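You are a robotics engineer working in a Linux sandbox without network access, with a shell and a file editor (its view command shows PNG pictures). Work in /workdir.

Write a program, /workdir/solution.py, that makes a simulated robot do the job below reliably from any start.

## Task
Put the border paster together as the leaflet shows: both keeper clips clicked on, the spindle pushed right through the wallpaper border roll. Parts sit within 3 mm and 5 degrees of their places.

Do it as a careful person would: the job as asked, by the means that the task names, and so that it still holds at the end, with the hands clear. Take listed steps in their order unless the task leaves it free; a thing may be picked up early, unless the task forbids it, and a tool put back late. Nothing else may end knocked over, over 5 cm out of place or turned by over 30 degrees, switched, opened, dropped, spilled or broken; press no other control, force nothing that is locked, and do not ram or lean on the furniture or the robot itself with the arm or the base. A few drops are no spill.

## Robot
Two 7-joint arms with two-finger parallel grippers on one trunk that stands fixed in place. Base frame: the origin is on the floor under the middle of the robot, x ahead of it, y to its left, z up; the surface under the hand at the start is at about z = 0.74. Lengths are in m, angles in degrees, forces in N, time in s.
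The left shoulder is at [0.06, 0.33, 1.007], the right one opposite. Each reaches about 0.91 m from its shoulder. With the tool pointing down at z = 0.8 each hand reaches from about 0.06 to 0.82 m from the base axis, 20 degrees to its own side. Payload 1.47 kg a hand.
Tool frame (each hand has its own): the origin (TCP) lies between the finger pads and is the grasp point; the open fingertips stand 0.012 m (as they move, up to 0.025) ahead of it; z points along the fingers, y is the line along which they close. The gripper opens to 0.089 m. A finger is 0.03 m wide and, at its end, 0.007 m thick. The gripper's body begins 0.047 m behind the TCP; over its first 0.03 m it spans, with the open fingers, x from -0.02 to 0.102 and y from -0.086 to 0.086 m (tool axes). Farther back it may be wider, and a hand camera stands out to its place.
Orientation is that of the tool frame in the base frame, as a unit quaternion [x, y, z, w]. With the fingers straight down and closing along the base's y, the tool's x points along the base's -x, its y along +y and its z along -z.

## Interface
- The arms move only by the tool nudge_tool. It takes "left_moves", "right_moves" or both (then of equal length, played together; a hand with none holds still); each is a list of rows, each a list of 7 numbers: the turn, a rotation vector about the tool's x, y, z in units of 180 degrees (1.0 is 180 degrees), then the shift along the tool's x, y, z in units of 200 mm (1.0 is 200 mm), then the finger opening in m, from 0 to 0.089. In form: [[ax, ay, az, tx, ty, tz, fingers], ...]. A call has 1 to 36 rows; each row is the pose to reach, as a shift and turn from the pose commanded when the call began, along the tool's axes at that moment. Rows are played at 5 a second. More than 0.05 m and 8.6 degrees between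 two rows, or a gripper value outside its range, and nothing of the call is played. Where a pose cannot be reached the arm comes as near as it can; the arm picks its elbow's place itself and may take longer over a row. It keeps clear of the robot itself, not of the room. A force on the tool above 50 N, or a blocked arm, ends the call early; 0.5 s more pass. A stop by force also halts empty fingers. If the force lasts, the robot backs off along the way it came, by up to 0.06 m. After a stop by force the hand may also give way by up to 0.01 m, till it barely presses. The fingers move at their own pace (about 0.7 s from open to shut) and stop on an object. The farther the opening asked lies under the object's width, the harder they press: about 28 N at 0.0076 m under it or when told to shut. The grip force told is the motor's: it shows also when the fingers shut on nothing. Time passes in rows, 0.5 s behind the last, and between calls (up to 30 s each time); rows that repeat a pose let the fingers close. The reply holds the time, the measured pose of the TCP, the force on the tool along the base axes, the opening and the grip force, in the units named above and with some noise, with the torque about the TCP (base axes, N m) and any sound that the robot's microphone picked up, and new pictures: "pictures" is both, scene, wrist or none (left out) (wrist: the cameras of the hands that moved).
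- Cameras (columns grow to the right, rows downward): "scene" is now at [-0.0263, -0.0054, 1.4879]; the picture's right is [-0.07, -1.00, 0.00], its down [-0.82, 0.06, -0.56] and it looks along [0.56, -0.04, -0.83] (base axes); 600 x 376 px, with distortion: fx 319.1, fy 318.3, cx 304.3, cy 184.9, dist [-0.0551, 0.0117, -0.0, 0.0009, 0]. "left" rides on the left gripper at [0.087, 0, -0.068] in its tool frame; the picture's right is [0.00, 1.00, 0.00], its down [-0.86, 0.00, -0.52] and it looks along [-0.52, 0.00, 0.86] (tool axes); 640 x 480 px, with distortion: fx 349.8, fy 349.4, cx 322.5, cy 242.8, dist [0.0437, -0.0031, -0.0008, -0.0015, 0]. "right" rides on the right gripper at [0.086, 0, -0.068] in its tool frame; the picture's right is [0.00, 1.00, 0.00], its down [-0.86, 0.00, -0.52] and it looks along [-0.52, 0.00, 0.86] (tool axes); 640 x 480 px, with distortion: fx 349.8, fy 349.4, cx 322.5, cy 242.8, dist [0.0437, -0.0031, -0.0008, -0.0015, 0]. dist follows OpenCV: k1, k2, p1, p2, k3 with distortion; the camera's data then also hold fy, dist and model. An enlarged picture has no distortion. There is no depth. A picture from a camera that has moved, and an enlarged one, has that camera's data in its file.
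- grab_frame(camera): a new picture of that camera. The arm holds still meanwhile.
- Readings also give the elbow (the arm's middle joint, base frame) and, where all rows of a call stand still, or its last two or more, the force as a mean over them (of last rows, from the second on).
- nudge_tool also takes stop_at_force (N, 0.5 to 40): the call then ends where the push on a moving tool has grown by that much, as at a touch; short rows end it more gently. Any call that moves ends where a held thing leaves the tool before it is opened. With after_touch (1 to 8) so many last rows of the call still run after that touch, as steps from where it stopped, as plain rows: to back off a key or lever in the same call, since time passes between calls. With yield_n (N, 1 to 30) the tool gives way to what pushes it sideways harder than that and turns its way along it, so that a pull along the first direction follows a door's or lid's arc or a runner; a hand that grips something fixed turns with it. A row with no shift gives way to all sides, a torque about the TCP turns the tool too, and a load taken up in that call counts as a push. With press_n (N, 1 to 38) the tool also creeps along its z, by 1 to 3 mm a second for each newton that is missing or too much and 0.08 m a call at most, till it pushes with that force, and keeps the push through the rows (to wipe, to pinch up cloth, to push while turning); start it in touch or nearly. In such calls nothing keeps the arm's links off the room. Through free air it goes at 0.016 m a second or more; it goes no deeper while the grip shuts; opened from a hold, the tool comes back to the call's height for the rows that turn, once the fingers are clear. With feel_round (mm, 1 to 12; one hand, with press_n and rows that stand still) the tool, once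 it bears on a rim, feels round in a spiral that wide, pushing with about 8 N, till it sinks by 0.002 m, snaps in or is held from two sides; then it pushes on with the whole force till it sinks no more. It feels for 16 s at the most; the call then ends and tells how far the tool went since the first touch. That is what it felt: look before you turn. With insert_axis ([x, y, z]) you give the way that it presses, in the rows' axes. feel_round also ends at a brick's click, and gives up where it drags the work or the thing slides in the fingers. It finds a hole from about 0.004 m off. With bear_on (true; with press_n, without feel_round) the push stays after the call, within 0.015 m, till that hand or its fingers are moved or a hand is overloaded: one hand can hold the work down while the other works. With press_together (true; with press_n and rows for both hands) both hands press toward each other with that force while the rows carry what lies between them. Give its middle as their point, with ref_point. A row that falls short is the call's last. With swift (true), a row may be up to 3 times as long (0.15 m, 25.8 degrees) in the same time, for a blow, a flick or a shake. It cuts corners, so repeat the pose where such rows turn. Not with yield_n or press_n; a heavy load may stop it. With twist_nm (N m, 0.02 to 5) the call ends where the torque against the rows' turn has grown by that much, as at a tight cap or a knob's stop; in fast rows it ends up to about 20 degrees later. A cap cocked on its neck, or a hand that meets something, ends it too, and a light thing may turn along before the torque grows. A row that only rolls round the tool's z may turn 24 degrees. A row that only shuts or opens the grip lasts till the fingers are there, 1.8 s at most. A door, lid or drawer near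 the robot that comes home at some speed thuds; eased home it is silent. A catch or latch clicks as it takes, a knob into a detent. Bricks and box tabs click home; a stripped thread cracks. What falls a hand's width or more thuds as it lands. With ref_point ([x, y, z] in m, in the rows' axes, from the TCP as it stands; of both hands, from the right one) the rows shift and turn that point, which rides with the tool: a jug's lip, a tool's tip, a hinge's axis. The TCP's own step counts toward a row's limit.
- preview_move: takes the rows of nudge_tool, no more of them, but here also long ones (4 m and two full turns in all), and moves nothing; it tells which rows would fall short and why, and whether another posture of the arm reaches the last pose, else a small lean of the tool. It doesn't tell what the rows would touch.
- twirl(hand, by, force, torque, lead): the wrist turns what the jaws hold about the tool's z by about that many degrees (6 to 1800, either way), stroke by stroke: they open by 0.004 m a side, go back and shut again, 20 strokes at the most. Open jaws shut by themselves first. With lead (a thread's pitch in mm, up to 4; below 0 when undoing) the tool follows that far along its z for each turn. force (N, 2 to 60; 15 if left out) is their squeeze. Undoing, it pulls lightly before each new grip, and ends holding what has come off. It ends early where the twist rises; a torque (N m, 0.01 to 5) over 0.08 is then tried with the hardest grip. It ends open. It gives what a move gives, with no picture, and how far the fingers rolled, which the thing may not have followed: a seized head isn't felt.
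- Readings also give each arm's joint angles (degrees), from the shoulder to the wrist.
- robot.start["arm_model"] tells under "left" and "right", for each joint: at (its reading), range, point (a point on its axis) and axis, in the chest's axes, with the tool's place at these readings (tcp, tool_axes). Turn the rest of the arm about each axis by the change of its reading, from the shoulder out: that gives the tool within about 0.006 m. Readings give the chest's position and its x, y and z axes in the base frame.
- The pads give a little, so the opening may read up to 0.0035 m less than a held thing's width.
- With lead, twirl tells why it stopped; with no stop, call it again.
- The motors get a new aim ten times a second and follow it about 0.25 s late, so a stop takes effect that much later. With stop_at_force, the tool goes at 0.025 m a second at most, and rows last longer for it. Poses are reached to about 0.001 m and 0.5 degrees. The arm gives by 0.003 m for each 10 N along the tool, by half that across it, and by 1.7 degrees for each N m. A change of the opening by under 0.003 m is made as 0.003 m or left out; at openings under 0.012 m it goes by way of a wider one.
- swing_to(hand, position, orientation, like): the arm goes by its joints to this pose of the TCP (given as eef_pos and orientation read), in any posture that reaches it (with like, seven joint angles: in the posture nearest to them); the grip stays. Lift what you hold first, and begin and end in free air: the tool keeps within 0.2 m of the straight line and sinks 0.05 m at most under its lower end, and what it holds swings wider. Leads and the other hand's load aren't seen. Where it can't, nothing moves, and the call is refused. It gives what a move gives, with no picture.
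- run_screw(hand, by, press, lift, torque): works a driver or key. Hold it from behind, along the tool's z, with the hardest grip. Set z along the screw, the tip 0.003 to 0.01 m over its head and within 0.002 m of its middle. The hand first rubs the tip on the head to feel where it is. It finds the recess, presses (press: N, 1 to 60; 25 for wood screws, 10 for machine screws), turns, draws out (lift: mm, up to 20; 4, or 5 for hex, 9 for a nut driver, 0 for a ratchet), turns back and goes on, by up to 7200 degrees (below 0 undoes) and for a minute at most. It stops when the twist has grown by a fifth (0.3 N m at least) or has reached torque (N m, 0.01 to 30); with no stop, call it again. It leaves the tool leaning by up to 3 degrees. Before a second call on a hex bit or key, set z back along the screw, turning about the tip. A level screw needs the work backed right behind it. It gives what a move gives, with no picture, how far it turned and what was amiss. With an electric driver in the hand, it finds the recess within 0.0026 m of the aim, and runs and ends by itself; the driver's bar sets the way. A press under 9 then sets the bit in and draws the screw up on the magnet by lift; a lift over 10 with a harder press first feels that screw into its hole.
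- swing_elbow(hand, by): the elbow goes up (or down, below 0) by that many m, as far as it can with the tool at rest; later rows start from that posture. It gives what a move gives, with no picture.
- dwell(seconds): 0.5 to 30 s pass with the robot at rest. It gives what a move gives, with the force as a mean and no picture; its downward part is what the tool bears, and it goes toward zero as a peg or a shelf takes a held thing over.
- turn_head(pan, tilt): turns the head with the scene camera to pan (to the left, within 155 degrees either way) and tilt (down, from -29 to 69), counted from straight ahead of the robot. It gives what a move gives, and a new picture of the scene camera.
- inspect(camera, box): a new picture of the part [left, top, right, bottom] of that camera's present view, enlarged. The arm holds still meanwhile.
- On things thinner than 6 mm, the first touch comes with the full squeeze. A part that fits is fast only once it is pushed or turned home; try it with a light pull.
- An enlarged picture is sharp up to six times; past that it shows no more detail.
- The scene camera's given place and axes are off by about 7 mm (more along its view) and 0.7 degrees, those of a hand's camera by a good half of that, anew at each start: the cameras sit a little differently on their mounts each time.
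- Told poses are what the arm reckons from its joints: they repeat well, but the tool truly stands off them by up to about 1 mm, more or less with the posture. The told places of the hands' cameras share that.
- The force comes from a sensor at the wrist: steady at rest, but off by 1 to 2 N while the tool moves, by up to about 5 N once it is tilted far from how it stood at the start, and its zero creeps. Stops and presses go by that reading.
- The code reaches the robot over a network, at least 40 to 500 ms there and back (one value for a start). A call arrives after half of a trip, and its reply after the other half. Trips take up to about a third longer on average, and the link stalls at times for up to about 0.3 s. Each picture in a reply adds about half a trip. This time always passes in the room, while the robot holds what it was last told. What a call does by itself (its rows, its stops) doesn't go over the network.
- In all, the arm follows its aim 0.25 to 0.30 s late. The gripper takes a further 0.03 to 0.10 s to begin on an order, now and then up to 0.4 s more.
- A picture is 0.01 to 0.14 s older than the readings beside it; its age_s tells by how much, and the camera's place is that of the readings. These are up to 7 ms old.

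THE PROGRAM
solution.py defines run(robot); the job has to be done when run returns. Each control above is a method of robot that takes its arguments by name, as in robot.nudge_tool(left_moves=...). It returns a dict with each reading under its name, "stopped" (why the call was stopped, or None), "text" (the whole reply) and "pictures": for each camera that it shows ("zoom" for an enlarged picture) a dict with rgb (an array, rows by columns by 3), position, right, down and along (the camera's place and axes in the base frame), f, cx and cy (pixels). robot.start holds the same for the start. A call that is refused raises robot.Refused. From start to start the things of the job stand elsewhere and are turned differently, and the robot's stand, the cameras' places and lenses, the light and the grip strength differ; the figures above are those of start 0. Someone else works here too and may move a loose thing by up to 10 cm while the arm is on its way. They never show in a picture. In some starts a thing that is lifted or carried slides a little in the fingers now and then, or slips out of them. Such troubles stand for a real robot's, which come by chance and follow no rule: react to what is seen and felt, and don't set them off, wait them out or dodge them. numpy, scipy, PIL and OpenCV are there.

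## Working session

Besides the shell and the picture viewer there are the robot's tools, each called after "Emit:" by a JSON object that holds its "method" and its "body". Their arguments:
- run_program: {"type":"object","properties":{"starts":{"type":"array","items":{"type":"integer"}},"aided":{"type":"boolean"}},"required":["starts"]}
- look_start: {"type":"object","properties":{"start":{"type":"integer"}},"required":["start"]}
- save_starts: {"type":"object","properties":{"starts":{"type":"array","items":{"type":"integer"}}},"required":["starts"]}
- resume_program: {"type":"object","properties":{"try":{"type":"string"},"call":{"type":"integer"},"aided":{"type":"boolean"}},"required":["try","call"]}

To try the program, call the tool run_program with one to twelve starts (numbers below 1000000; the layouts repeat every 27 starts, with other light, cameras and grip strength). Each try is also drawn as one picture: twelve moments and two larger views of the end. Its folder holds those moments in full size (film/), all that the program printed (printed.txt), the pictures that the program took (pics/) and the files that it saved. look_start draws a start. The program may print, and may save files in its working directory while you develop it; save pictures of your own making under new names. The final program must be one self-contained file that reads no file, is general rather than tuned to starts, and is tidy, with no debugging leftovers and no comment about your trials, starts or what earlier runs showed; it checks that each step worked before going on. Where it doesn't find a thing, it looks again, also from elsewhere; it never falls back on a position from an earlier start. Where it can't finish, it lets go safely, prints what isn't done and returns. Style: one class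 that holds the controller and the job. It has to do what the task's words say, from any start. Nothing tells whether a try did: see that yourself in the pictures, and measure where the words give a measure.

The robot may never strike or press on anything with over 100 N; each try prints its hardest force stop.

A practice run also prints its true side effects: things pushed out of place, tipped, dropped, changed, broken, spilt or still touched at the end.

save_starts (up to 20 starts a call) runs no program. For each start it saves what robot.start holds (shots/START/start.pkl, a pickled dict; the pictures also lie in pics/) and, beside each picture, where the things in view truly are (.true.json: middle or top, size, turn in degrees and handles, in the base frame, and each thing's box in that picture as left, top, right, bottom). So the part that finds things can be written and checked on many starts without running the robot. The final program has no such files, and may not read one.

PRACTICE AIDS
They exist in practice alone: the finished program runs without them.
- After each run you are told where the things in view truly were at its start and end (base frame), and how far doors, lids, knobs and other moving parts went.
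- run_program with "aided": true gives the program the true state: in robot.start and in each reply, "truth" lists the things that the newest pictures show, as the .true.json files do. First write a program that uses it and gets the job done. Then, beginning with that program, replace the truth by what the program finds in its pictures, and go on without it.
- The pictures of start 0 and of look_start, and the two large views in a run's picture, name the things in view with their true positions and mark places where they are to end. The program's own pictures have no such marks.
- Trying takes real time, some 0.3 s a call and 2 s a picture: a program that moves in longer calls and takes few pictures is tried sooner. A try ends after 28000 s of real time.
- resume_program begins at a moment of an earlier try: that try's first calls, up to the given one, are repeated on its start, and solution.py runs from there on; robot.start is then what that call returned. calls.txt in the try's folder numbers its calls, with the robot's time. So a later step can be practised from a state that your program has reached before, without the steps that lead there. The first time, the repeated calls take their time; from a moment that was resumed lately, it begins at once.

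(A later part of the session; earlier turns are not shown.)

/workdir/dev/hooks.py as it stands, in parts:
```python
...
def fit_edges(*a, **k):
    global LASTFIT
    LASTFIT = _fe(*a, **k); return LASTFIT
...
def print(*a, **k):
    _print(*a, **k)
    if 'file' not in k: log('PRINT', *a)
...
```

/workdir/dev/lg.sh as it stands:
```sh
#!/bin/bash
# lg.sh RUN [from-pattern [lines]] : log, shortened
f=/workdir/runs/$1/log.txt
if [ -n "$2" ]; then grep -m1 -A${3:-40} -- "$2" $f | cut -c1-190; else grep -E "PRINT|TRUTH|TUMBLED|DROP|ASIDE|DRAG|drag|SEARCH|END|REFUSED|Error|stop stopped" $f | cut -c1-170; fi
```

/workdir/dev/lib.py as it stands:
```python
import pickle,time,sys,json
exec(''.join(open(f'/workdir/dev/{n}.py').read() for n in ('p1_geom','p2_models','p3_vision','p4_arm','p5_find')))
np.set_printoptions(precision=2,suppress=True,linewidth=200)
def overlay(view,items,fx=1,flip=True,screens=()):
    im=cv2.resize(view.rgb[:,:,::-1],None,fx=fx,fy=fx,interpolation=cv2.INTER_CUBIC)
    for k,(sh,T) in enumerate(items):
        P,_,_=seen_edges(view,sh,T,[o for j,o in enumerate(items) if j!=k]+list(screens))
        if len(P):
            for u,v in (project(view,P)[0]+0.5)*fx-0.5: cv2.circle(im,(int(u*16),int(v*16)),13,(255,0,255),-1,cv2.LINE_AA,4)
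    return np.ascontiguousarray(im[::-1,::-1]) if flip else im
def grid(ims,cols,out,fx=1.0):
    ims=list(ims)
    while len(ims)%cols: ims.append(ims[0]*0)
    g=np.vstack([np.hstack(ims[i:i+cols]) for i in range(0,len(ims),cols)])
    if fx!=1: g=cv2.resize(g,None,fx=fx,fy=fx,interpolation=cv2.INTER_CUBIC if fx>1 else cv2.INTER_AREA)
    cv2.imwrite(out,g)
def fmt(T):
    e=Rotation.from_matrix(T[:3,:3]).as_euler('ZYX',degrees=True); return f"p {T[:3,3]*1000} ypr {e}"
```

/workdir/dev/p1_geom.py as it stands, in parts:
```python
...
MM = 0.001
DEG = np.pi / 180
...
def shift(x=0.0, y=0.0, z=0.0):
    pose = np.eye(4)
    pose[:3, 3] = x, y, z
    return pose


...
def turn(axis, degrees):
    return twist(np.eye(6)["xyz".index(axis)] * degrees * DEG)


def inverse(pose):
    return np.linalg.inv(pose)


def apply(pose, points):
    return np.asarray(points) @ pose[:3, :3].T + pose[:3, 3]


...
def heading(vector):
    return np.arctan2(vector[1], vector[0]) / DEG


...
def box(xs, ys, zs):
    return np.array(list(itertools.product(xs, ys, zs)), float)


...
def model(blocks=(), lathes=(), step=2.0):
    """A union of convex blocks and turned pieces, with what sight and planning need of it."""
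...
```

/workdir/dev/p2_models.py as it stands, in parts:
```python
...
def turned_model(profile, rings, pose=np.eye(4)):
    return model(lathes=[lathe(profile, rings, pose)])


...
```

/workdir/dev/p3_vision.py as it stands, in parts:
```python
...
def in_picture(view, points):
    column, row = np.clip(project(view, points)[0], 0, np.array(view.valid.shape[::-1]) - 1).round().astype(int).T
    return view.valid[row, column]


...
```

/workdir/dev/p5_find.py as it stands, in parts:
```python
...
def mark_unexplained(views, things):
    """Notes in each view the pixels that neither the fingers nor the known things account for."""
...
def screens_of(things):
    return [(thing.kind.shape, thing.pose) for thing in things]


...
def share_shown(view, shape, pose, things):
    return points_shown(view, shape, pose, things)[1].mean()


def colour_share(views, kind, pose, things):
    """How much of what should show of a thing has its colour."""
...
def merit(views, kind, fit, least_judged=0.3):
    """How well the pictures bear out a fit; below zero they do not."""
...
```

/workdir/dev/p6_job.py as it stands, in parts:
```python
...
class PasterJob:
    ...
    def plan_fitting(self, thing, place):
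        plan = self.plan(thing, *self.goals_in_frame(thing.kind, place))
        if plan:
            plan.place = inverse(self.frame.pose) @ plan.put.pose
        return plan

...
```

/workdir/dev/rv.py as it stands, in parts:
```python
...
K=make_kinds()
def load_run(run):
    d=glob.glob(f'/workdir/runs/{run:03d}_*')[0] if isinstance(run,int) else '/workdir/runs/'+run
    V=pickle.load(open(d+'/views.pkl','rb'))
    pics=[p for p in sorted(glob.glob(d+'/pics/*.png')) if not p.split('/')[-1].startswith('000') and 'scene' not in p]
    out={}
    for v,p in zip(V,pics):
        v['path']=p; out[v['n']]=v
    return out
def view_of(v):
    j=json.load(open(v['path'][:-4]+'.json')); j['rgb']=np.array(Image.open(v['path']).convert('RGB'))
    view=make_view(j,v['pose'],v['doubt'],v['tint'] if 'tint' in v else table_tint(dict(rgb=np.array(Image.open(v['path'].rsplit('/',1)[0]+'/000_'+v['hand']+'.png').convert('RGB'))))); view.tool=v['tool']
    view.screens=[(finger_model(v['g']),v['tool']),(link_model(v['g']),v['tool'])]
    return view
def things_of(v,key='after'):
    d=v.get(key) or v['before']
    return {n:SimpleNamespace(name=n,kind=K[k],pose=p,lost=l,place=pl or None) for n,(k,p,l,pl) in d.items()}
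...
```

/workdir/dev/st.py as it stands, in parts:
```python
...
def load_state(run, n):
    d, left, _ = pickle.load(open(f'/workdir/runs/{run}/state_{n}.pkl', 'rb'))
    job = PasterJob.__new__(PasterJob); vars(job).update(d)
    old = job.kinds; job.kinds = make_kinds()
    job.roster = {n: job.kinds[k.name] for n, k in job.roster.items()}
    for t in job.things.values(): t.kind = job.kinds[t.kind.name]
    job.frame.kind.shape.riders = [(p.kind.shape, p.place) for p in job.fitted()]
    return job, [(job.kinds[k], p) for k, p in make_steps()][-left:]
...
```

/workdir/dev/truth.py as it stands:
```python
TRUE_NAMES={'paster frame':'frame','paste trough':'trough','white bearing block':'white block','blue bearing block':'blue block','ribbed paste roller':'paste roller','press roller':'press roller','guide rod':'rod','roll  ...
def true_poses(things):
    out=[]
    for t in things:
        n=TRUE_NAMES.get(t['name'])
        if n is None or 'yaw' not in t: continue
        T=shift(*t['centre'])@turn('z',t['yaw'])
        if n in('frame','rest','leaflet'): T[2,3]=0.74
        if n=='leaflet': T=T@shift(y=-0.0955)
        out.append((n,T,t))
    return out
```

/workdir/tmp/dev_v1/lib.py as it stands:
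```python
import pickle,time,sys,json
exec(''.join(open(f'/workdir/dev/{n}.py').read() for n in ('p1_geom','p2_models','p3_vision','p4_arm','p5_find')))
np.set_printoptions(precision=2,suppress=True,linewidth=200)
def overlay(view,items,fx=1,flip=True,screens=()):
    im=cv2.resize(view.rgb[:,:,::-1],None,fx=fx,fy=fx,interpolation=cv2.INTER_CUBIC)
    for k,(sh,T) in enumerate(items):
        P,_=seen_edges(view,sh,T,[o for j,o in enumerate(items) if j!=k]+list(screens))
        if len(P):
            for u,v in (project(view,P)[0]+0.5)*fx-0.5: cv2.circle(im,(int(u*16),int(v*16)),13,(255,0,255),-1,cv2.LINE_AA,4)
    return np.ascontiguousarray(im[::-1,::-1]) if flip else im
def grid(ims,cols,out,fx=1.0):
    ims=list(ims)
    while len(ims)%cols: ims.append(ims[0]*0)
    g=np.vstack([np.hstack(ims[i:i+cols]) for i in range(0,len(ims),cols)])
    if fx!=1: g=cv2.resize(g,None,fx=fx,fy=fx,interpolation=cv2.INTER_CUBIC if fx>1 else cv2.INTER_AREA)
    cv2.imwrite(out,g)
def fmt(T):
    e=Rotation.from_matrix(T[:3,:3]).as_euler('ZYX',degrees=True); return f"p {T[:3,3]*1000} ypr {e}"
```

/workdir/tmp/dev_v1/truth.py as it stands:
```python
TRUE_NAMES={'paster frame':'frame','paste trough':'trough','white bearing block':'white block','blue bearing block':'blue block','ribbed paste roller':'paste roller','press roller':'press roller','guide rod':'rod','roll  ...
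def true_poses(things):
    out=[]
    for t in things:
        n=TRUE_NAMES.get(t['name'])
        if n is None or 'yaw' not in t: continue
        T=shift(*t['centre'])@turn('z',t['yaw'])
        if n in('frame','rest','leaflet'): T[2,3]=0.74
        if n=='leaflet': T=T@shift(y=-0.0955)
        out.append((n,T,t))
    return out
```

Emit:
{"method": "run_program", "body": {"starts": [116,121,123,124,127,111]}}

```text
start 116: the program ran to its end; ended at 791 s after 365 calls; force stops 0; side effects: none; picture: runs/021_start116/film.png
truly, at the start (base frame, m): paster frame middle [0.475, 0.03, 0.791], turned -90.0 degrees; paste trough middle [0.369, -0.143, 0.756], turned 99.0 degrees; white bearing block middle [0.295, -0.094, 0.752], turned 124.0 degrees; blue bearing block middle [0.306, 0.093, 0.757], turned 119.0 degrees; white bearing block middle [0.32, -0.281, 0.752], turned 38.0 degrees; blue bearing block middle [0.317, -0.339, 0.757], turned 79.0 degrees; ribbed paste roller middle [0.292, 0.276, 0.772], turned -85.0 degrees; press roller middle [0.362, 0.283, 0.772], turned -85.0 degrees; guide rod middle [0.56, 0.26, 0.747], turned 102.0 degrees; roll spindle middle [0.482, 0.287, 0.772], turned -85.0 degrees; wiper bar middle [0.605, -0.199, 0.75], turned 136.0 degrees; wallpaper border roll middle [0.516, -0.379, 0.766], turned -68.0 degrees; keeper clip middle [0.287, -0.211, 0.746], turned -155.0 degrees; keeper clip middle [0.381, -0.319, 0.746], turned -34.0 degrees; roller rest middle [0.387, 0.285, 0.758], turned -85.0 degrees; leaflet middle [0.809, -0.002, 0.873], turned -90.0 degrees
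truly, at the end (base frame, m): paster frame middle [0.472, 0.028, 0.791], turned -90.0 degrees; paste trough middle [0.437, 0.028, 0.764], turned -90.0 degrees; blue bearing block middle [0.437, 0.106, 0.817], turned -90.0 degrees; blue bearing block middle [0.437, -0.05, 0.817], turned 90.0 degrees; ribbed paste roller middle [0.436, 0.027, 0.792], turned 90.0 degrees; press roller middle [0.437, 0.028, 0.826], turned 90.0 degrees; guide rod middle [0.488, 0.029, 0.8], turned -90.0 degrees; roll spindle middle [0.54, 0.021, 0.784], turned -90.0 degrees; wiper bar middle [0.389, 0.028, 0.796], turned -90.0 degrees; wallpaper border roll middle [0.541, 0.028, 0.785], turned 90.0 degrees; keeper clip middle [0.437, -0.05, 0.84], turned 90.0 degrees; keeper clip middle [0.437, 0.106, 0.84], turned -90.0 degrees; green mailer left inner wall middle [0.386, -0.626, 0.741], turned to -0.0 degrees (shut 90.0, open 0.0); green mailer left wall top middle [0.386, -0.655, 0.741], turned to -0.0 degrees (shut 90.0, open 0.0); yellow tester pot middle [0.445, -0.51, 0.755], turned -60.0 degrees; green mailer left outer wall middle [0.386, -0.685, 0.741], turned to -0.0 degrees (shut 90.0, open 0.0)
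truly, parts that move: green mailer left inner wall turns from 90 (shut) to 0 (open) degrees: -0 at the start, -0 to -0 on the way, -0 at the end; green mailer left wall top turns from 90 (shut) to 0 (open) degrees: -0 at the start, -0 to -0 on the way, -0 at the end; green mailer left outer wall turns from 90 (shut) to 0 (open) degrees: -0 at the start, -0 to -0 on the way, -0 at the end
Setback: the rod is not where it was seen.
The paster is put together.

start 121: the program ran to its end; ended at 664 s after 319 calls; force stops 0; side effects: none; picture: runs/021_start121/film.png
truly, at the start (base frame, m): paster frame middle [0.474, 0.02, 0.791], turned -84.0 degrees; paste trough middle [0.513, -0.411, 0.756], turned -176.0 degrees; white bearing block middle [0.377, 0.188, 0.752], turned -3.0 degrees; blue bearing block middle [0.417, -0.333, 0.757], turned 93.0 degrees; white bearing block middle [0.317, -0.081, 0.752], turned 20.0 degrees; blue bearing block middle [0.291, 0.107, 0.757], turned 30.0 degrees; ribbed paste roller middle [0.311, 0.337, 0.772], turned -100.0 degrees; press roller middle [0.38, 0.325, 0.772], turned -100.0 degrees; guide rod middle [0.56, 0.248, 0.747], turned -90.0 degrees; roll spindle middle [0.496, 0.298, 0.772], turned -100.0 degrees; wiper bar middle [0.494, -0.177, 0.75], turned -65.0 degrees; wallpaper border roll middle [0.524, -0.326, 0.766], turned 171.0 degrees; keeper clip middle [0.319, -0.201, 0.746], turned 44.0 degrees; keeper clip middle [0.393, -0.266, 0.746], turned 102.0 degrees; leaflet middle [0.731, 0.066, 0.873], turned -98.0 degrees; roller rest middle [0.404, 0.321, 0.758], turned -100.0 degrees
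truly, at the end (base frame, m): paster frame middle [0.474, 0.02, 0.791], turned -84.0 degrees; paste trough middle [0.439, 0.016, 0.764], turned 96.0 degrees; blue bearing block middle [0.447, -0.061, 0.817], turned 96.0 degrees; ribbed paste roller middle [0.44, 0.016, 0.792], turned 96.0 degrees; press roller middle [0.44, 0.017, 0.826], turned 96.0 degrees; guide rod middle [0.49, 0.021, 0.8], turned 95.0 degrees; roll spindle middle [0.542, 0.02, 0.784], turned -84.0 degrees; wiper bar middle [0.392, 0.011, 0.796], turned 96.0 degrees; wallpaper border roll middle [0.542, 0.027, 0.785], turned 96.0 degrees; keeper clip middle [0.432, 0.094, 0.84], turned -84.0 degrees; keeper clip middle [0.447, -0.061, 0.84], turned -84.0 degrees; yellow tester pot middle [0.395, -0.51, 0.755], turned -60.0 degrees; green mailer left inner wall middle [0.336, -0.626, 0.741], turned to -0.0 degrees (shut 90.0, open 0.0); green mailer left wall top middle [0.336, -0.655, 0.741], turned to -0.0 degrees (shut 90.0, open 0.0); green mailer left outer wall middle [0.336, -0.685, 0.741], turned to -0.0 degrees (shut 90.0, open 0.0); green mailer left back ear middle [0.407, -0.695, 0.741], turned to 0.0 degrees (shut 90.0, open 0.0)
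truly, parts that move: green mailer left inner wall turns from 90 (shut) to 0 (open) degrees: -0 at the start, -0 to -0 on the way, -0 at the end; green mailer left wall top turns from 90 (shut) to 0 (open) degrees: -0 at the start, -0 to -0 on the way, -0 at the end; green mailer left outer wall turns from 90 (shut) to 0 (open) degrees: -0 at the start, -0 to -0 on the way, -0 at the end; green mailer left back ear turns from 90 (shut) to 0 (open) degrees: 0 at the start, 0 to 0 on the way, 0 at the end
The paster is put together.

start 123: the program ran to its end; ended at 723 s after 367 calls; force stops 0; side effects: none; picture: runs/021_start123/film.png
truly, at the start (base frame, m): paster frame middle [0.482, 0.022, 0.791], turned 90.0 degrees; paste trough middle [0.442, -0.185, 0.756], turned -109.0 degrees; white bearing block middle [0.584, -0.167, 0.752], turned 40.0 degrees; blue bearing block middle [0.581, -0.24, 0.757], turned -139.0 degrees; white bearing block middle [0.294, -0.038, 0.752], turned -92.0 degrees; blue bearing block middle [0.493, -0.328, 0.757], turned 137.0 degrees; ribbed paste roller middle [0.297, 0.233, 0.762], turned -89.0 degrees; press roller middle [0.408, 0.237, 0.772], turned -90.0 degrees; guide rod middle [0.441, 0.233, 0.753], turned 10.0 degrees; roll spindle middle [0.528, 0.23, 0.772], turned -90.0 degrees; wiper bar middle [0.285, -0.367, 0.75], turned -100.0 degrees; wallpaper border roll middle [0.494, -0.47, 0.766], turned 167.0 degrees; keeper clip middle [0.333, -0.192, 0.746], turned -55.0 degrees; keeper clip middle [0.406, -0.324, 0.746], turned -94.0 degrees; roller rest middle [0.433, 0.237, 0.758], turned -90.0 degrees
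truly, at the end (base frame, m): paster frame middle [0.478, -0.008, 0.791], turned 131.0 degrees; paste trough middle [0.505, 0.015, 0.764], turned -49.0 degrees; white bearing block middle [0.555, -0.044, 0.788], turned 131.0 degrees; blue bearing block middle [0.453, 0.073, 0.817], turned -49.0 degrees; white bearing block middle [0.453, 0.073, 0.788], turned -49.0 degrees; blue bearing block middle [0.556, -0.044, 0.817], turned 131.0 degrees; ribbed paste roller middle [0.505, 0.014, 0.792], turned -49.0 degrees; press roller middle [0.504, 0.014, 0.826], turned -49.0 degrees; guide rod middle [0.465, -0.019, 0.8], turned 131.0 degrees; roll spindle middle [0.422, -0.048, 0.784], turned 131.0 degrees; wiper bar middle [0.541, 0.045, 0.796], turned -49.0 degrees; wallpaper border roll middle [0.427, -0.054, 0.785], turned -48.0 degrees; keeper clip middle [0.453, 0.074, 0.84], turned 131.0 degrees; keeper clip middle [0.556, -0.044, 0.84], turned -49.0 degrees; yellow tester pot middle [0.445, -0.56, 0.755], turned -60.0 degrees; green mailer left inner wall middle [0.386, -0.676, 0.741], turned to -0.0 degrees (shut 90.0, open 0.0)
truly, parts that move: green mailer left inner wall turns from 90 (shut) to 0 (open) degrees: -0 at the start, -0 to -0 on the way, -0 at the end
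The paster is put together.

start 124: the program ran to its end; ended at 640 s after 358 calls; force stops 0; side effects: none; picture: runs/021_start124/film.png
truly, at the start (base frame, m): paster frame middle [0.527, 0.089, 0.791], turned 102.0 degrees; paste trough middle [0.582, -0.111, 0.756], turned -98.0 degrees; white bearing block middle [0.383, -0.316, 0.752], turned 91.0 degrees; blue bearing block middle [0.426, -0.272, 0.757], turned 178.0 degrees; white bearing block middle [0.401, -0.04, 0.752], turned 93.0 degrees; blue bearing block middle [0.32, 0.11, 0.757], turned 68.0 degrees; ribbed paste roller middle [0.382, 0.319, 0.772], turned -73.0 degrees; press roller middle [0.449, 0.339, 0.772], turned -73.0 degrees; guide rod middle [0.553, 0.395, 0.751], turned 39.0 degrees; roll spindle middle [0.566, 0.367, 0.772], turned -73.0 degrees; wiper bar middle [0.75, -0.153, 0.75], turned 21.0 degrees; wallpaper border roll middle [0.495, -0.331, 0.766], turned 76.0 degrees; keeper clip middle [0.347, -0.215, 0.746], turned 30.0 degrees; keeper clip middle [0.528, -0.249, 0.746], turned -91.0 degrees; roller rest middle [0.473, 0.346, 0.758], turned -73.0 degrees
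truly, at the end (base frame, m): paster frame middle [0.514, 0.059, 0.791], turned 129.0 degrees; paste trough middle [0.542, 0.081, 0.764], turned -52.0 degrees; white bearing block middle [0.493, 0.142, 0.788], turned 129.0 degrees; blue bearing block middle [0.492, 0.142, 0.817], turned 129.0 degrees; white bearing block middle [0.59, 0.02, 0.788], turned -51.0 degrees; blue bearing block middle [0.59, 0.02, 0.817], turned 129.0 degrees; ribbed paste roller middle [0.542, 0.08, 0.792], turned -52.0 degrees; press roller middle [0.541, 0.081, 0.826], turned -51.0 degrees; guide rod middle [0.502, 0.05, 0.8], turned 129.0 degrees; roll spindle middle [0.457, 0.022, 0.784], turned 129.0 degrees; wiper bar middle [0.579, 0.11, 0.796], turned 129.0 degrees; wallpaper border roll middle [0.462, 0.018, 0.785], turned 129.0 degrees; keeper clip middle [0.59, 0.02, 0.84], turned -51.0 degrees; keeper clip middle [0.493, 0.142, 0.84], turned 129.0 degrees; green mailer left wall top middle [0.386, -0.605, 0.741], turned to -0.0 degrees (shut 90.0, open 0.0); green mailer left inner wall middle [0.386, -0.576, 0.741], turned to -0.0 degrees (shut 90.0, open 0.0)
truly, parts that move: green mailer left wall top turns from 90 (shut) to 0 (open) degrees: -0 at the start, -0 to -0 on the way, -0 at the end; green mailer left inner wall turns from 90 (shut) to 0 (open) degrees: -0 at the start, -0 to -0 on the way, -0 at the end
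The paster is put together.

start 127: the program ran to its end; ended at 1076 s after 597 calls; force stops 0; side effects: none; picture: runs/021_start127/film.png
truly, at the start (base frame, m): paster frame middle [0.353, -0.004, 0.791], turned 174.0 degrees; paste trough middle [0.503, -0.155, 0.756], turned 89.0 degrees; white bearing block middle [0.582, -0.153, 0.752], turned -111.0 degrees; blue bearing block middle [0.469, -0.296, 0.757], turned -62.0 degrees; white bearing block middle [0.263, -0.362, 0.752], turned -141.0 degrees; blue bearing block middle [0.379, -0.361, 0.757], turned 144.0 degrees; ribbed paste roller middle [0.285, 0.305, 0.772], turned -105.0 degrees; press roller middle [0.353, 0.287, 0.772], turned -105.0 degrees; guide rod middle [0.483, 0.251, 0.75], turned -173.0 degrees; roll spindle middle [0.467, 0.249, 0.772], turned -105.0 degrees; wiper bar middle [0.561, -0.436, 0.75], turned -141.0 degrees; wallpaper border roll middle [0.377, -0.47, 0.766], turned -165.0 degrees; keeper clip middle [0.406, -0.269, 0.746], turned -44.0 degrees; keeper clip middle [0.32, -0.301, 0.746], turned -120.0 degrees; roller rest middle [0.377, 0.28, 0.758], turned -105.0 degrees; leaflet middle [0.737, 0.007, 0.873], turned -87.0 degrees
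truly, at the end (base frame, m): paster frame middle [0.353, -0.005, 0.791], turned 175.0 degrees; paste trough middle [0.356, 0.031, 0.764], turned 175.0 degrees; blue bearing block middle [0.434, 0.023, 0.817], turned -5.0 degrees; white bearing block middle [0.278, 0.038, 0.788], turned -5.0 degrees; blue bearing block middle [0.278, 0.038, 0.817], turned 175.0 degrees; ribbed paste roller middle [0.356, 0.03, 0.792], turned -5.0 degrees; press roller middle [0.356, 0.031, 0.826], turned -6.0 degrees; guide rod middle [0.35, -0.02, 0.8], turned -5.0 degrees; roll spindle middle [0.288, 0.317, 0.772], turned 75.0 degrees; wiper bar middle [0.361, 0.078, 0.796], turned 175.0 degrees; wallpaper border roll middle [0.347, -0.072, 0.785], turned -5.0 degrees; keeper clip middle [0.434, 0.023, 0.84], turned -5.0 degrees; keeper clip middle [0.278, 0.037, 0.84], turned 174.0 degrees; yellow tester pot middle [0.395, -0.56, 0.755], turned -60.0 degrees; green mailer left inner wall middle [0.336, -0.676, 0.741], turned to -0.0 degrees (shut 90.0, open 0.0); green mailer left wall top middle [0.336, -0.705, 0.741], turned to -0.0 degrees (shut 90.0, open 0.0)
truly, parts that move: green mailer left inner wall turns from 90 (shut) to 0 (open) degrees: -0 at the start, -0 to -0 on the way, -0 at the end; green mailer left lid wing turns from 90 (shut) to 0 (open) degrees: 0 at the start, 0 to 0 on the way, 0 at the end; green mailer left wall top turns from 90 (shut) to 0 (open) degrees: -0 at the start, -0 to -0 on the way, -0 at the end
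Setback: the fingers missed the spindle.
Setback: the fingers missed the spindle.
Setback: the fingers missed the spindle.
Setback: the fingers missed the spindle.
Setback: the fingers missed the spindle.
Setback: the fingers missed the spindle.
Setback: the fingers missed the spindle.
Setback: the fingers missed the spindle.
Setback: the fingers missed the spindle.
Setback: the fingers missed the spindle.
Setback: the fingers missed the spindle.
Setback: the fingers missed the spindle.
Setback: the fingers missed the spindle.
Setback: the fingers missed the spindle.
Not done: spindle

start 111: the program ran to its end; ended at 660 s after 347 calls; force stops 0; side effects: none; picture: runs/021_start111/film.png
truly, at the start (base frame, m): paster frame middle [0.448, -0.015, 0.791], turned 179.0 degrees; paste trough middle [0.464, -0.231, 0.756], turned -72.0 degrees; white bearing block middle [0.273, 0.062, 0.752], turned -157.0 degrees; blue bearing block middle [0.332, 0.127, 0.757], turned -68.0 degrees; white bearing block middle [0.347, -0.208, 0.752], turned -177.0 degrees; blue bearing block middle [0.674, -0.262, 0.757], turned -64.0 degrees; ribbed paste roller middle [0.289, 0.287, 0.772], turned -100.0 degrees; press roller middle [0.358, 0.275, 0.772], turned -100.0 degrees; guide rod middle [0.451, 0.257, 0.753], turned 120.0 degrees; roll spindle middle [0.475, 0.247, 0.772], turned -100.0 degrees; wiper bar middle [0.539, -0.275, 0.75], turned -92.0 degrees; wallpaper border roll middle [0.32, -0.457, 0.766], turned 36.0 degrees; keeper clip middle [0.259, -0.204, 0.746], turned -87.0 degrees; keeper clip middle [0.266, -0.351, 0.746], turned 18.0 degrees; roller rest middle [0.383, 0.271, 0.758], turned -100.0 degrees; leaflet middle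 [0.701, 0.092, 0.873], turned -85.0 degrees
truly, at the end (base frame, m): paster frame middle [0.448, -0.016, 0.791], turned 179.0 degrees; paste trough middle [0.448, 0.019, 0.764], turned -1.0 degrees; white bearing block middle [0.37, 0.02, 0.788], turned -1.0 degrees; blue bearing block middle [0.37, 0.02, 0.817], turned -1.0 degrees; white bearing block middle [0.526, 0.018, 0.788], turned 179.0 degrees; blue bearing block middle [0.526, 0.018, 0.817], turned -1.0 degrees; ribbed paste roller middle [0.448, 0.019, 0.792], turned -1.0 degrees; press roller middle [0.448, 0.018, 0.826], turned -1.0 degrees; guide rod middle [0.448, -0.032, 0.8], turned 179.0 degrees; roll spindle middle [0.44, -0.084, 0.784], turned 179.0 degrees; wiper bar middle [0.449, 0.067, 0.796], turned -1.0 degrees; wallpaper border roll middle [0.448, -0.084, 0.785], turned 179.0 degrees; keeper clip middle [0.37, 0.02, 0.84], turned -1.0 degrees; keeper clip middle [0.526, 0.018, 0.84], turned 179.0 degrees; yellow tester pot middle [0.395, -0.56, 0.755], turned -60.0 degrees; green mailer left inner wall middle [0.336, -0.676, 0.741], turned to -0.0 degrees (shut 90.0, open 0.0)
truly, parts that move: green mailer left inner wall turns from 90 (shut) to 0 (open) degrees: -0 at the start, -0 to -0 on the way, -0 at the end
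Setback: the fingers missed the white block 1.
The paster is put together.
```

```bash
cd /workdir; dev/lg.sh 021_start127 "ASIDE spindle" 40; echo; dev/lg.sh 021_start111 "STEP white block 1" 14; echo; grep -B8 -A8 "rod is not" runs/021_start116/log.txt | cut -c1-170; ls runs/021_start127 | tr '\n' ' '
```

```text
[542] ASIDE spindle #269 [283. 297. 772.] -105
[562]   took left cost 2.6 tilt 0 gaps 24/8 g 7.5 F 28.0 q [7, 9, 0, 140, 0, 32, -98]
[574]    #281 feel 4 stop short 2.0 [-0.4, 0.6, 0.4]
[578]   #285 observe spindle  moved rest5 spindle7
[578] STEP rod #285
[584]   #288 observe rod  moved rest5 rod4
[592]   took left cost 0.1 tilt 3 gaps 24/8 g 13.3 F 27.9 q [11, 15, 0, 135, 2, 33, 18]
[602]   #296 held 0.95/196 slid [0.0, -0.1, -0.1] off [0.4, 0.6, 60.0, -0.1, 0.0, -0.1] lag [0.2, -0.0, -0.1]
[605]   #298 held 0.96/195 slid [-0.0, -0.3, 0.2] off [0.1, -0.5, 28.4, -0.1, -0.1, -0.1] lag [0.1, -0.2, 0.2]
[610]   #301 held 0.93/195 slid [-0.1, -0.4, 0.3] off [-0.2, 0.2, 0.3, -0.1, -0.7, -0.0] lag [-0.6, 0.2, 1.3]
[615]   #305 fitted 0.90/192 [0.0, 0.1, -0.3, -0.0, -0.7, 0.8] true 
[615] STEP roll #305
[633]   took right cost 0.4 tilt 0 gaps 24/8 g 52.7 F 27.6 q [-24, -1, 0, 154, 0, 26, 142]
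[638]   #315 held 0.85/327 slid [0.4, -0.6, -0.2] frame [0.2, -1.1, 0.9, 0.1, 0.1, -0.1] off [-0.4, 0.5, 97.4, -0.2, -0.3, 0.1] lag [0.6, -0.7, 0.3]
[643]   #317 held 0.93/327 slid [-0.0, 0.0, -0.0] frame [-0.2, 1.0, -0.4, -0.0, 0.0, 0.0] off [0.2, -0.8, 20.1, -0.1, 0.1, -0.1] lag [0.0, 0.2, -0.2]
[648]    #319 feel 6 stop short 3.1 [-0.7, -0.3, -1.6]
[648]   #320 held 0.90/313 slid [0.1, -0.1, -0.1] off [-0.8, -0.7, 1.7, -0.2, -0.1, -0.1] lag [-0.5, -0.3, 0.0]
[653]   #324 fitted 0.84/410 [-1.0, -0.4, 1.6, 0.0, 0.7, -0.1] true 
[653] STEP spindle #324
[674] PRINT Setback: the fingers missed the spindle.
[674] SEARCH frame #334
[678] SEARCH spindle #337
[678]    REFUSED swing_to it found no way there; nothing moved
[678]    REFUSED swing_to it found no way there; nothing moved
[678]    REFUSED swing_to it found no way there; nothing moved
[678]    REFUSED swing_to it found no way there; nothing moved
[678]    REFUSED swing_to it found no way there; nothing moved
[686] STEP spindle #341
[704] PRINT Setback: the fingers missed the spindle.
[704] SEARCH frame #349
[709] SEARCH spindle #352
[709]    REFUSED swing_to it found no way there; nothing moved
[709]    REFUSED swing_to it found no way there; nothing moved
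[709]    REFUSED swing_to it found no way there; nothing moved
[709]    REFUSED swing_to it found no way there; nothing moved
[709]    REFUSED swing_to it found no way there; nothing moved
[716] STEP spindle #356
[735] PRINT Setback: the fingers missed the spindle.
[735] SEARCH frame #364
[740] SEARCH spindle #367
[740]    REFUSED swing_to it found no way there; nothing moved

[129] STEP white block 1 #57
[146] PRINT Setback: the fingers missed the white block 1.
[146] SEARCH frame #67
[152]   #71 discover new white block 1 unfound ['clip 2']
[152]   #71 observe frame  moved white block 151
[152] STEP white block 2 #71
[167]   took right cost 0.7 tilt 0 gaps 24/8 g 19.1 F 28.1 q [23, -5, 0, 161, 0, 24, -70]
[173]   #81 held 0.90/246 slid [-0.1, 0.2, 1.2] off [0.1, 0.2, 79.5, -1.2, 0.3, -0.0] lag [0.2, 0.7, -0.1]
[181]    #83 feel 6 stop short 2.1 [0.2, 0.0, 0.6]
[181]   #84 held 0.92/59 slid [0.5, -0.3, 0.6] off [0.3, -1.4, 1.0, -0.4, -0.1, 0.1] lag [-0.2, 0.4, -0.1]
[186]   #88 fitted 0.85/147 [0.3, -0.7, 0.9, 0.3, -0.2, -0.0] true 
[186] STEP white block 1 #88
[196]   #93 discover new clip 2 unfound []
[205]   took right cost 2.2 tilt 15 gaps 24/8 g 18.9 F 28.1 q [62, 25, 0, 117, -18, 47, -46]
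[215]   #102 held 0.96/205 slid [0.0, -0.0, 0.5] off [0.7, 0.8, 79.3, 0.5, -0.2, 0.2] lag [0.4, 0.5, -0.2]

[598] STEP wiper #271
[616]   took right cost 3.1 tilt 0 gaps 24/5 g 14.0 F 28.2 q [13, 32, 0, 107, 0, 41, 58]
[624]   #283 held 0.93/310 slid [-0.4, -0.2, 0.2] frame [-0.8, 1.5, 0.5, 0.1, -0.0, -0.2] off [1.8, -1.5, 68.9, -0.1, 0.2, -0.0] lag [0.3, -0.4, -0.0]
[628]   #285 held 0.90/310 slid [-0.0, 0.1, 0.0] off [0.5, 0.0, 32.0, -0.1, 0.2, -0.0] lag [0.3, 0.1, -0.1]
[633]   #288 held 0.90/296 slid [0.1, -0.2, -0.1] off [-0.6, 0.2, 0.2, -0.0, 0.0, -0.0] lag [-0.1, -0.2, 1.4]
[638]   #292 fitted 0.96/341 [-0.6, 0.3, 0.2, 0.6, -0.1, -0.0] true 
[638] STEP rod #292
[645]   #296 observe rod  moved spindle9
[645] PRINT Setback: the rod is not where it was seen.
[645] SEARCH frame #296
[657] STEP rod #299
[673]   took left cost 0.1 tilt 0 gaps 24/8 g 13.7 F 27.9 q [8, 25, 0, 121, 0, 35, -71]
[685]   #311 held 0.94/189 slid [-0.3, -0.1, -0.0] off [0.5, 0.3, 60.3, 0.1, 0.1, -0.1] lag [0.5, 0.3, 0.0]
[688]   #313 held 0.93/183 slid [-0.8, -0.0, -0.7] off [1.1, 0.1, 28.0, 0.1, -0.7, -0.0] lag [0.0, -0.0, -0.1]
[693]   #316 held 0.91/183 slid [-0.1, -0.3, 0.3] off [0.2, 0.2, 0.7, 0.2, -0.3, 0.1] lag [0.4, 0.2, 1.7]
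[698]   #320 fitted 0.93/197 [-0.1, -0.7, -0.0, 0.3, 0.7, 0.3] true 
[698] STEP roll #320
calls.txt film film.png log.txt pics printed.txt solution.py state_120.pkl state_140.pkl state_157.pkl state_174.pkl state_211.pkl state_248.pkl state_269.pkl state_285.pkl state_305.pkl state_324.pkl state_334.pkl state_349.pkl state_364.pkl state_379.pkl state_38.pkl state_394.pkl state_409.pkl state_424.pkl state_439.pkl state_454.pkl state_469.pkl state_484.pkl state_499.pkl state_514.pkl state_58.pkl state_80.pkl state_99.pkl views.pkl 
```

```bash
cd /workdir && sed -n 325,336p runs/021_start127/calls.txt; python3 - <<'E'
exec(open('/workdir/dev/st.py').read())
job,steps=load_state('021_start127',324)
t=job.things['spindle']; print(fmt(t.pose), fmt(job.things['rest'].pose), job.table)
kind,place=steps[0]
p=job.plan_fitting(t,place); print(p.hand,p.cost,p.pinch,p.pick.joints,p.put.joints,fmt(p.pick.tool), p.pick.gap)
E
python3 - <<'E'
import pickle
V=pickle.load(open('/workdir/runs/021_start127/views.pkl','rb'))
for v in V:
    if 268<v['n']<365: 
        a=v.get('after') or v['before']; print(v['n'],v['hand'],v['tool'][:3,3].round(3),round(v['g'],4),a['spindle'][1][:3,3].round(4),a['spindle'][1][:3,0].round(3),a['spindle'][2], a['rest'][1][:3,3].round(3))
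E
python3 dev/rv.py 021_start127 285 327 327r 341
```

```text
325 656.8 s nudge_tool
326 659.6 s swing_to
327 661.6 s nudge_tool
328 663.0 s nudge_tool
329 663.2 s grab_frame
330 665.9 s nudge_tool
331 669.5 s nudge_tool
332 671.1 s nudge_tool
333 672.7 s nudge_tool
334 674.1 s nudge_tool
335 676.8 s swing_to
336 678.4 s nudge_tool
p [283.91 302.09 775.58] ypr [-104.35    2.86   -0.  ] p [376.89 280.28 739.5 ] ypr [-104.89    0.01   -0.04] 0.7406091696767206
right 3.3937515825485627 namespace(axis=1, width=0.0216, depth=0.006, point=array([0.1, 0. , 0. ]), cost=0.0) [ 69.52  30.87   0.   106.47   0.48  39.82  -6.49] [ 55.54  -9.07   0.   158.17  -0.07  30.88  60.97] p [259.54 206.85 789.36] ypr [  75.65   -2.86 -180.  ] 0.024
269 right [0.361 0.077 0.876] 0.0187 [0.4724 0.2697 0.7719] [0.258 0.966 0.   ] False [0.377 0.28  0.74 ]
273 left [0.475 0.28  0.862] 0.0313 [0.4722 0.2695 0.7719] [0.257 0.966 0.   ] False [0.377 0.28  0.74 ]
280 left [0.284 0.286 0.832] 0.0075 [0.2825 0.2964 0.8117] [-0.259 -0.966 -0.002] False [0.377 0.28  0.74 ]
285 left [0.296 0.282 0.851] 0.0156 [0.2839 0.3021 0.7756] [-0.248 -0.968 -0.05 ] False [0.382 0.279 0.74 ]
288 left [0.485 0.254 0.841] 0.0377 [0.2839 0.3021 0.7756] [-0.248 -0.968 -0.05 ] False [0.377 0.28  0.74 ]
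296 left [ 0.352 -0.021  0.881] 0.0133 [0.2839 0.3021 0.7756] [-0.248 -0.968 -0.05 ] False [0.377 0.28  0.74 ]
298 left [ 0.352 -0.02   0.849] 0.0133 [0.2839 0.3021 0.7756] [-0.248 -0.968 -0.05 ] False [0.377 0.28  0.74 ]
301 left [ 0.352 -0.021  0.82 ] 0.0133 [0.2839 0.3021 0.7756] [-0.248 -0.968 -0.05 ] False [0.377 0.28  0.74 ]
305 left [ 0.351 -0.021  0.879] 0.0218 [0.2839 0.3021 0.7756] [-0.248 -0.968 -0.05 ] False [0.377 0.28  0.74 ]
309 right [ 0.377 -0.469  0.85 ] 0.0768 [0.2839 0.3021 0.7756] [-0.248 -0.968 -0.05 ] False [0.377 0.28  0.74 ]
315 right [ 0.346 -0.072  0.896] 0.0527 [0.2839 0.3021 0.7756] [-0.248 -0.968 -0.05 ] False [0.377 0.28  0.74 ]
317 right [ 0.346 -0.072  0.818] 0.0527 [0.2839 0.3021 0.7756] [-0.248 -0.968 -0.05 ] False [0.377 0.28  0.74 ]
320 right [ 0.347 -0.072  0.8  ] 0.0527 [0.2839 0.3021 0.7756] [-0.248 -0.968 -0.05 ] False [0.377 0.28  0.74 ]
324 right [ 0.346 -0.072  0.86 ] 0.0605 [0.2839 0.3021 0.7756] [-0.248 -0.968 -0.05 ] False [0.377 0.28  0.74 ]
329 right [0.26  0.207 0.86 ] 0.0456 [0.2837 0.3015 0.7716] [-0.257 -0.966  0.   ] False [0.377 0.28  0.74 ]
337 right [ 0.366 -0.005  0.954] 0.0887 [0.2837 0.3015 0.7716] [-0.257 -0.966  0.   ] True [0.377 0.28  0.74 ]
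341 right [0.297 0.302 0.954] 0.0887 [0.284  0.3014 0.7719] [-0.261 -0.965  0.   ] False [0.377 0.281 0.74 ]
344 right [0.259 0.207 0.861] 0.0456 [0.284  0.3014 0.7719] [-0.261 -0.965  0.   ] False [0.377 0.281 0.74 ]
352 right [ 0.366 -0.004  0.955] 0.0887 [0.284  0.3014 0.7719] [-0.261 -0.965  0.   ] True [0.377 0.281 0.74 ]
356 right [0.298 0.301 0.954] 0.0887 [0.2843 0.3013 0.7718] [-0.263 -0.965 -0.   ] False [0.377 0.281 0.74 ]
359 right [0.259 0.207 0.861] 0.0452 [0.2843 0.3013 0.7718] [-0.263 -0.965 -0.   ] False [0.377 0.281 0.74 ]Traceback (most recent call last):
  File "/workdir/dev/rv.py", line 28, in <module>
    raw=a.endswith('r'); v=V[int(a.rstrip('r'))]
                           ~^^^^^^^^^^^^^^^^^^^^
KeyError: 327
```

```bash
cd /workdir && grep -n "discover" runs/021_start127/log.txt | head -8 | cut -c1-250; python3 dev/rv.py 021_start127 273 273r 341 341r
```

```text
1:[11]   #5 discover new frame unfound []
4:[79]   #38 discover new rest unfound []
5:[79]   #38 discover new roll white block 1 paste roller wiper blue block 1 trough clip 1 rod pot white block 2 press roller clip 2 blue block 2 spindle unfound []
```

View /workdir/tmp/v.png

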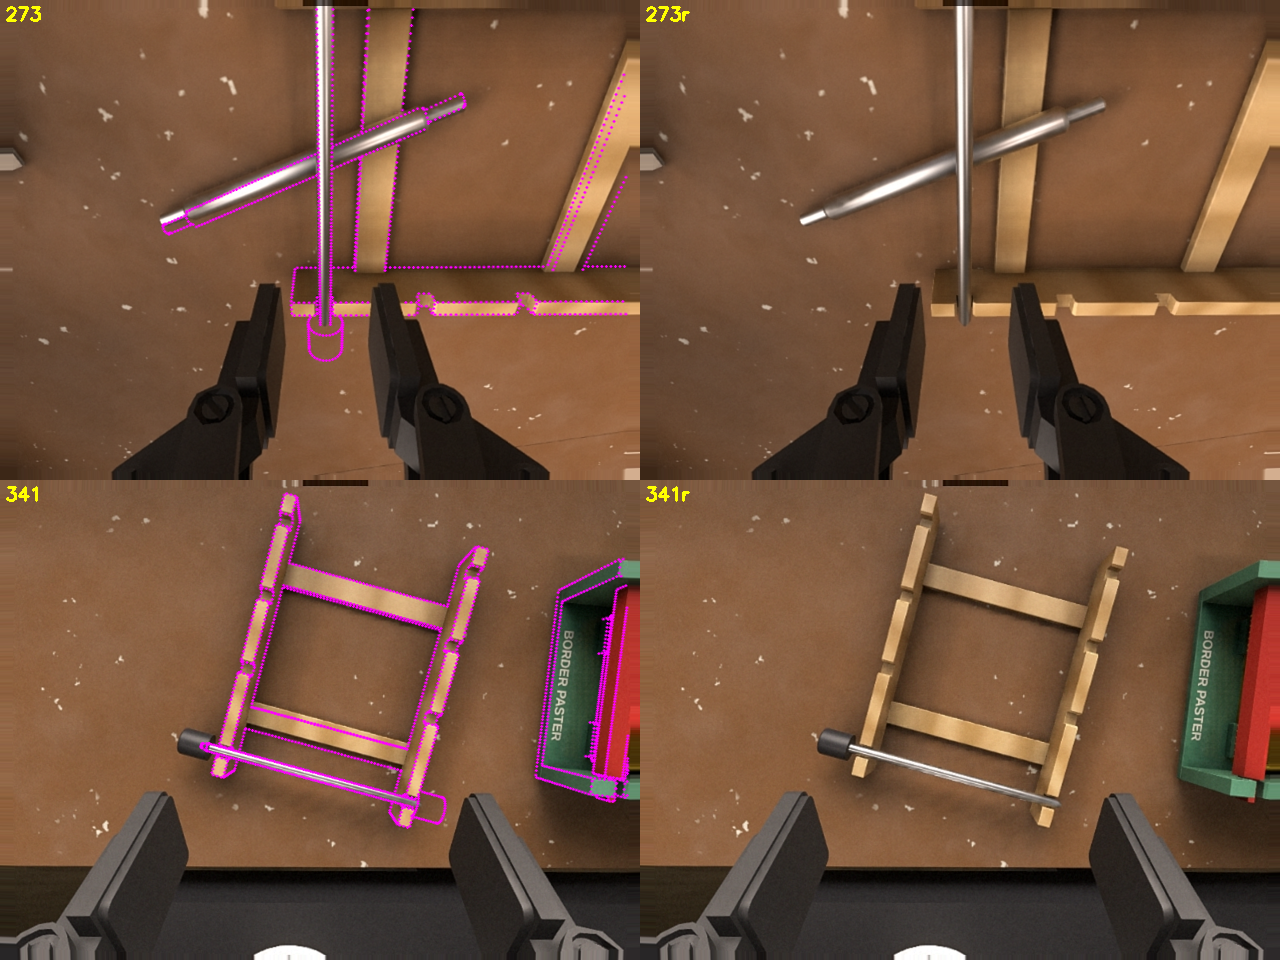

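```bash
cd /workdir && cat > tmp/kn.py <<'E'
exec(open('/workdir/dev/rv.py').read().split("if __name__")[0])
knob=turned_model([(78,10.7),(100,10.7)],[(78,10.7),(100,10.7)])
FLIP=shift(x=-0.021)@turn('z',180)
for run in ['021_start127','021_start116','021_start121','021_start123','021_start124','021_start111','019_start83','019_start85','019_start87','019_start88','019_start92','020_start82']:
    V=load_run(run); ns=[n for n in V if n<=38][-7:]; last=things_of(V[38]) if 38 in V else things_of(V[ns[-1]])
    if 'spindle' not in last: print(run,'none'); continue
    oth=[t for k,t in last.items() if k!='spindle']; P=last['spindle'].pose; out=[]
    for n in ns:
        w=view_of(V[n])
        if min(share_shown(w,knob,P@f,oth) for f in (np.eye(4),FLIP))<0.6: continue
        r=[]
        for f in (np.eye(4),FLIP):
            r+=[colour_share([w],SimpleNamespace(shape=knob,colour=c),P@f,oth) for c in ('dark','printed')]
            g=fit_edges([w],K['spindle'].shape,P@f,[0.2*DEG]*3+[3*MM,3*MM,0.5*MM],3*MM,screens_of(oth)); mark_unexplained([w],oth); r+=[g.share,merit([w],K['spindle'],g)]
        out.append(f"{n}:{np.round(r,2)}")
    print(run,*out)
E
python3 tmp/kn.py
```

```text
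021_start127 25:[0.04 0.07 0.68 0.13 0.74 0.84 0.76 0.33]
021_start116 27:[0.77 0.84 0.91 0.41 0.03 0.04 0.64 0.11]
021_start121 none
021_start123 25:[0.86 0.95 0.84 0.38 0.03 0.05 0.71 0.15] 27:[0.86 0.94 0.83 0.27 0.05 0.08 0.71 0.06] 29:[0.89 0.98 0.84 0.31 0.03 0.04 0.61 0.03]
021_start124 25:[0.84 0.94 0.91 0.39 0.01 0.02 0.61 0.04] 27:[ 0.87  0.93  0.92  0.29  0.03  0.04  0.67 -0.01]
021_start111 27:[0.8  0.89 0.89 0.38 0.03 0.04 0.66 0.08]
019_start83 26:[0.76 0.83 0.82 0.31 0.05 0.08 0.58 0.04]
019_start85 24:[0.78 0.91 0.85 0.36 0.03 0.04 0.63 0.08] 26:[0.83 0.92 0.73 0.26 0.05 0.06 0.56 0.  ]
019_start87 22:[0.86 0.95 0.82 0.31 0.02 0.03 0.57 0.  ]
019_start88 24:[0.84 0.93 0.9  0.39 0.02 0.02 0.65 0.09]
019_start92 24:[0.92 0.97 0.85 0.34 0.1  0.13 0.67 0.14]
020_start82 25:[0.79 0.93 0.91 0.42 0.05 0.07 0.67 0.13]
```

```bash
cd /workdir && python3 - <<'E'
exec(open('/workdir/dev/rv.py').read().split("if __name__")[0])
bar_=model([box((-73,73),(-9.85,9.85),(0,5.8))])
for run,n in [('021_start127',341),('021_start127',356),('021_start116',299),('021_start123',None),('021_start124',None),('021_start111',None),('019_start83',None)]:
    V=load_run(run)
    if n is None or n not in V:
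        c=[k for k in V if k>200 and 'rest' in V[k]['before']]; n=max(c,key=lambda k: in_picture(view_of(V[k]),apply(V[k]['before']['rest'][1],K['rest'].shape.skin[::50])).mean())
    w=view_of(V[n]); th=things_of(V[n]); R=th['rest'].pose; out=[]
    for y in (-65,65):
        best=max((fit_edges([w],bar_,R@shift(y=(y+d)*MM),[0.05*DEG]*3+[0.1*MM,5*MM,0.2*MM],4*MM,screens_of([t for k,t in th.items() if k!='rest']),R@shift(y=y*MM)) for d in (-10,-5,0,5,10)),key=lambda f:f.share)
        out.append(((inverse(R)@best.pose)[1,3]*1000).round(1)); out.append(round(best.share,2))
    print(run,n,round(heading(R[:,0])),out)
E
```

```text
021_start127 341 -105 [np.float64(-59.6), np.float64(0.87), np.float64(65.0), np.float64(0.58)]
021_start127 356 -105 [np.float64(-59.6), np.float64(0.85), np.float64(65.0), np.float64(0.57)]
021_start116 299 -85 [np.float64(-57.3), np.float64(0.69), np.float64(64.4), np.float64(0.55)]
021_start123 252 -90 [np.float64(-59.4), np.float64(0.78), np.float64(55.0), 0.0]
021_start124 271 -73 [np.float64(-59.8), np.float64(0.88), np.float64(65.1), np.float64(0.81)]
021_start111 250 -100 [np.float64(-58.8), np.float64(0.61), np.float64(55.0), 0.0]
019_start83 219 -107 [np.float64(-60.6), np.float64(0.52), np.float64(64.7), np.float64(0.62)]
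```

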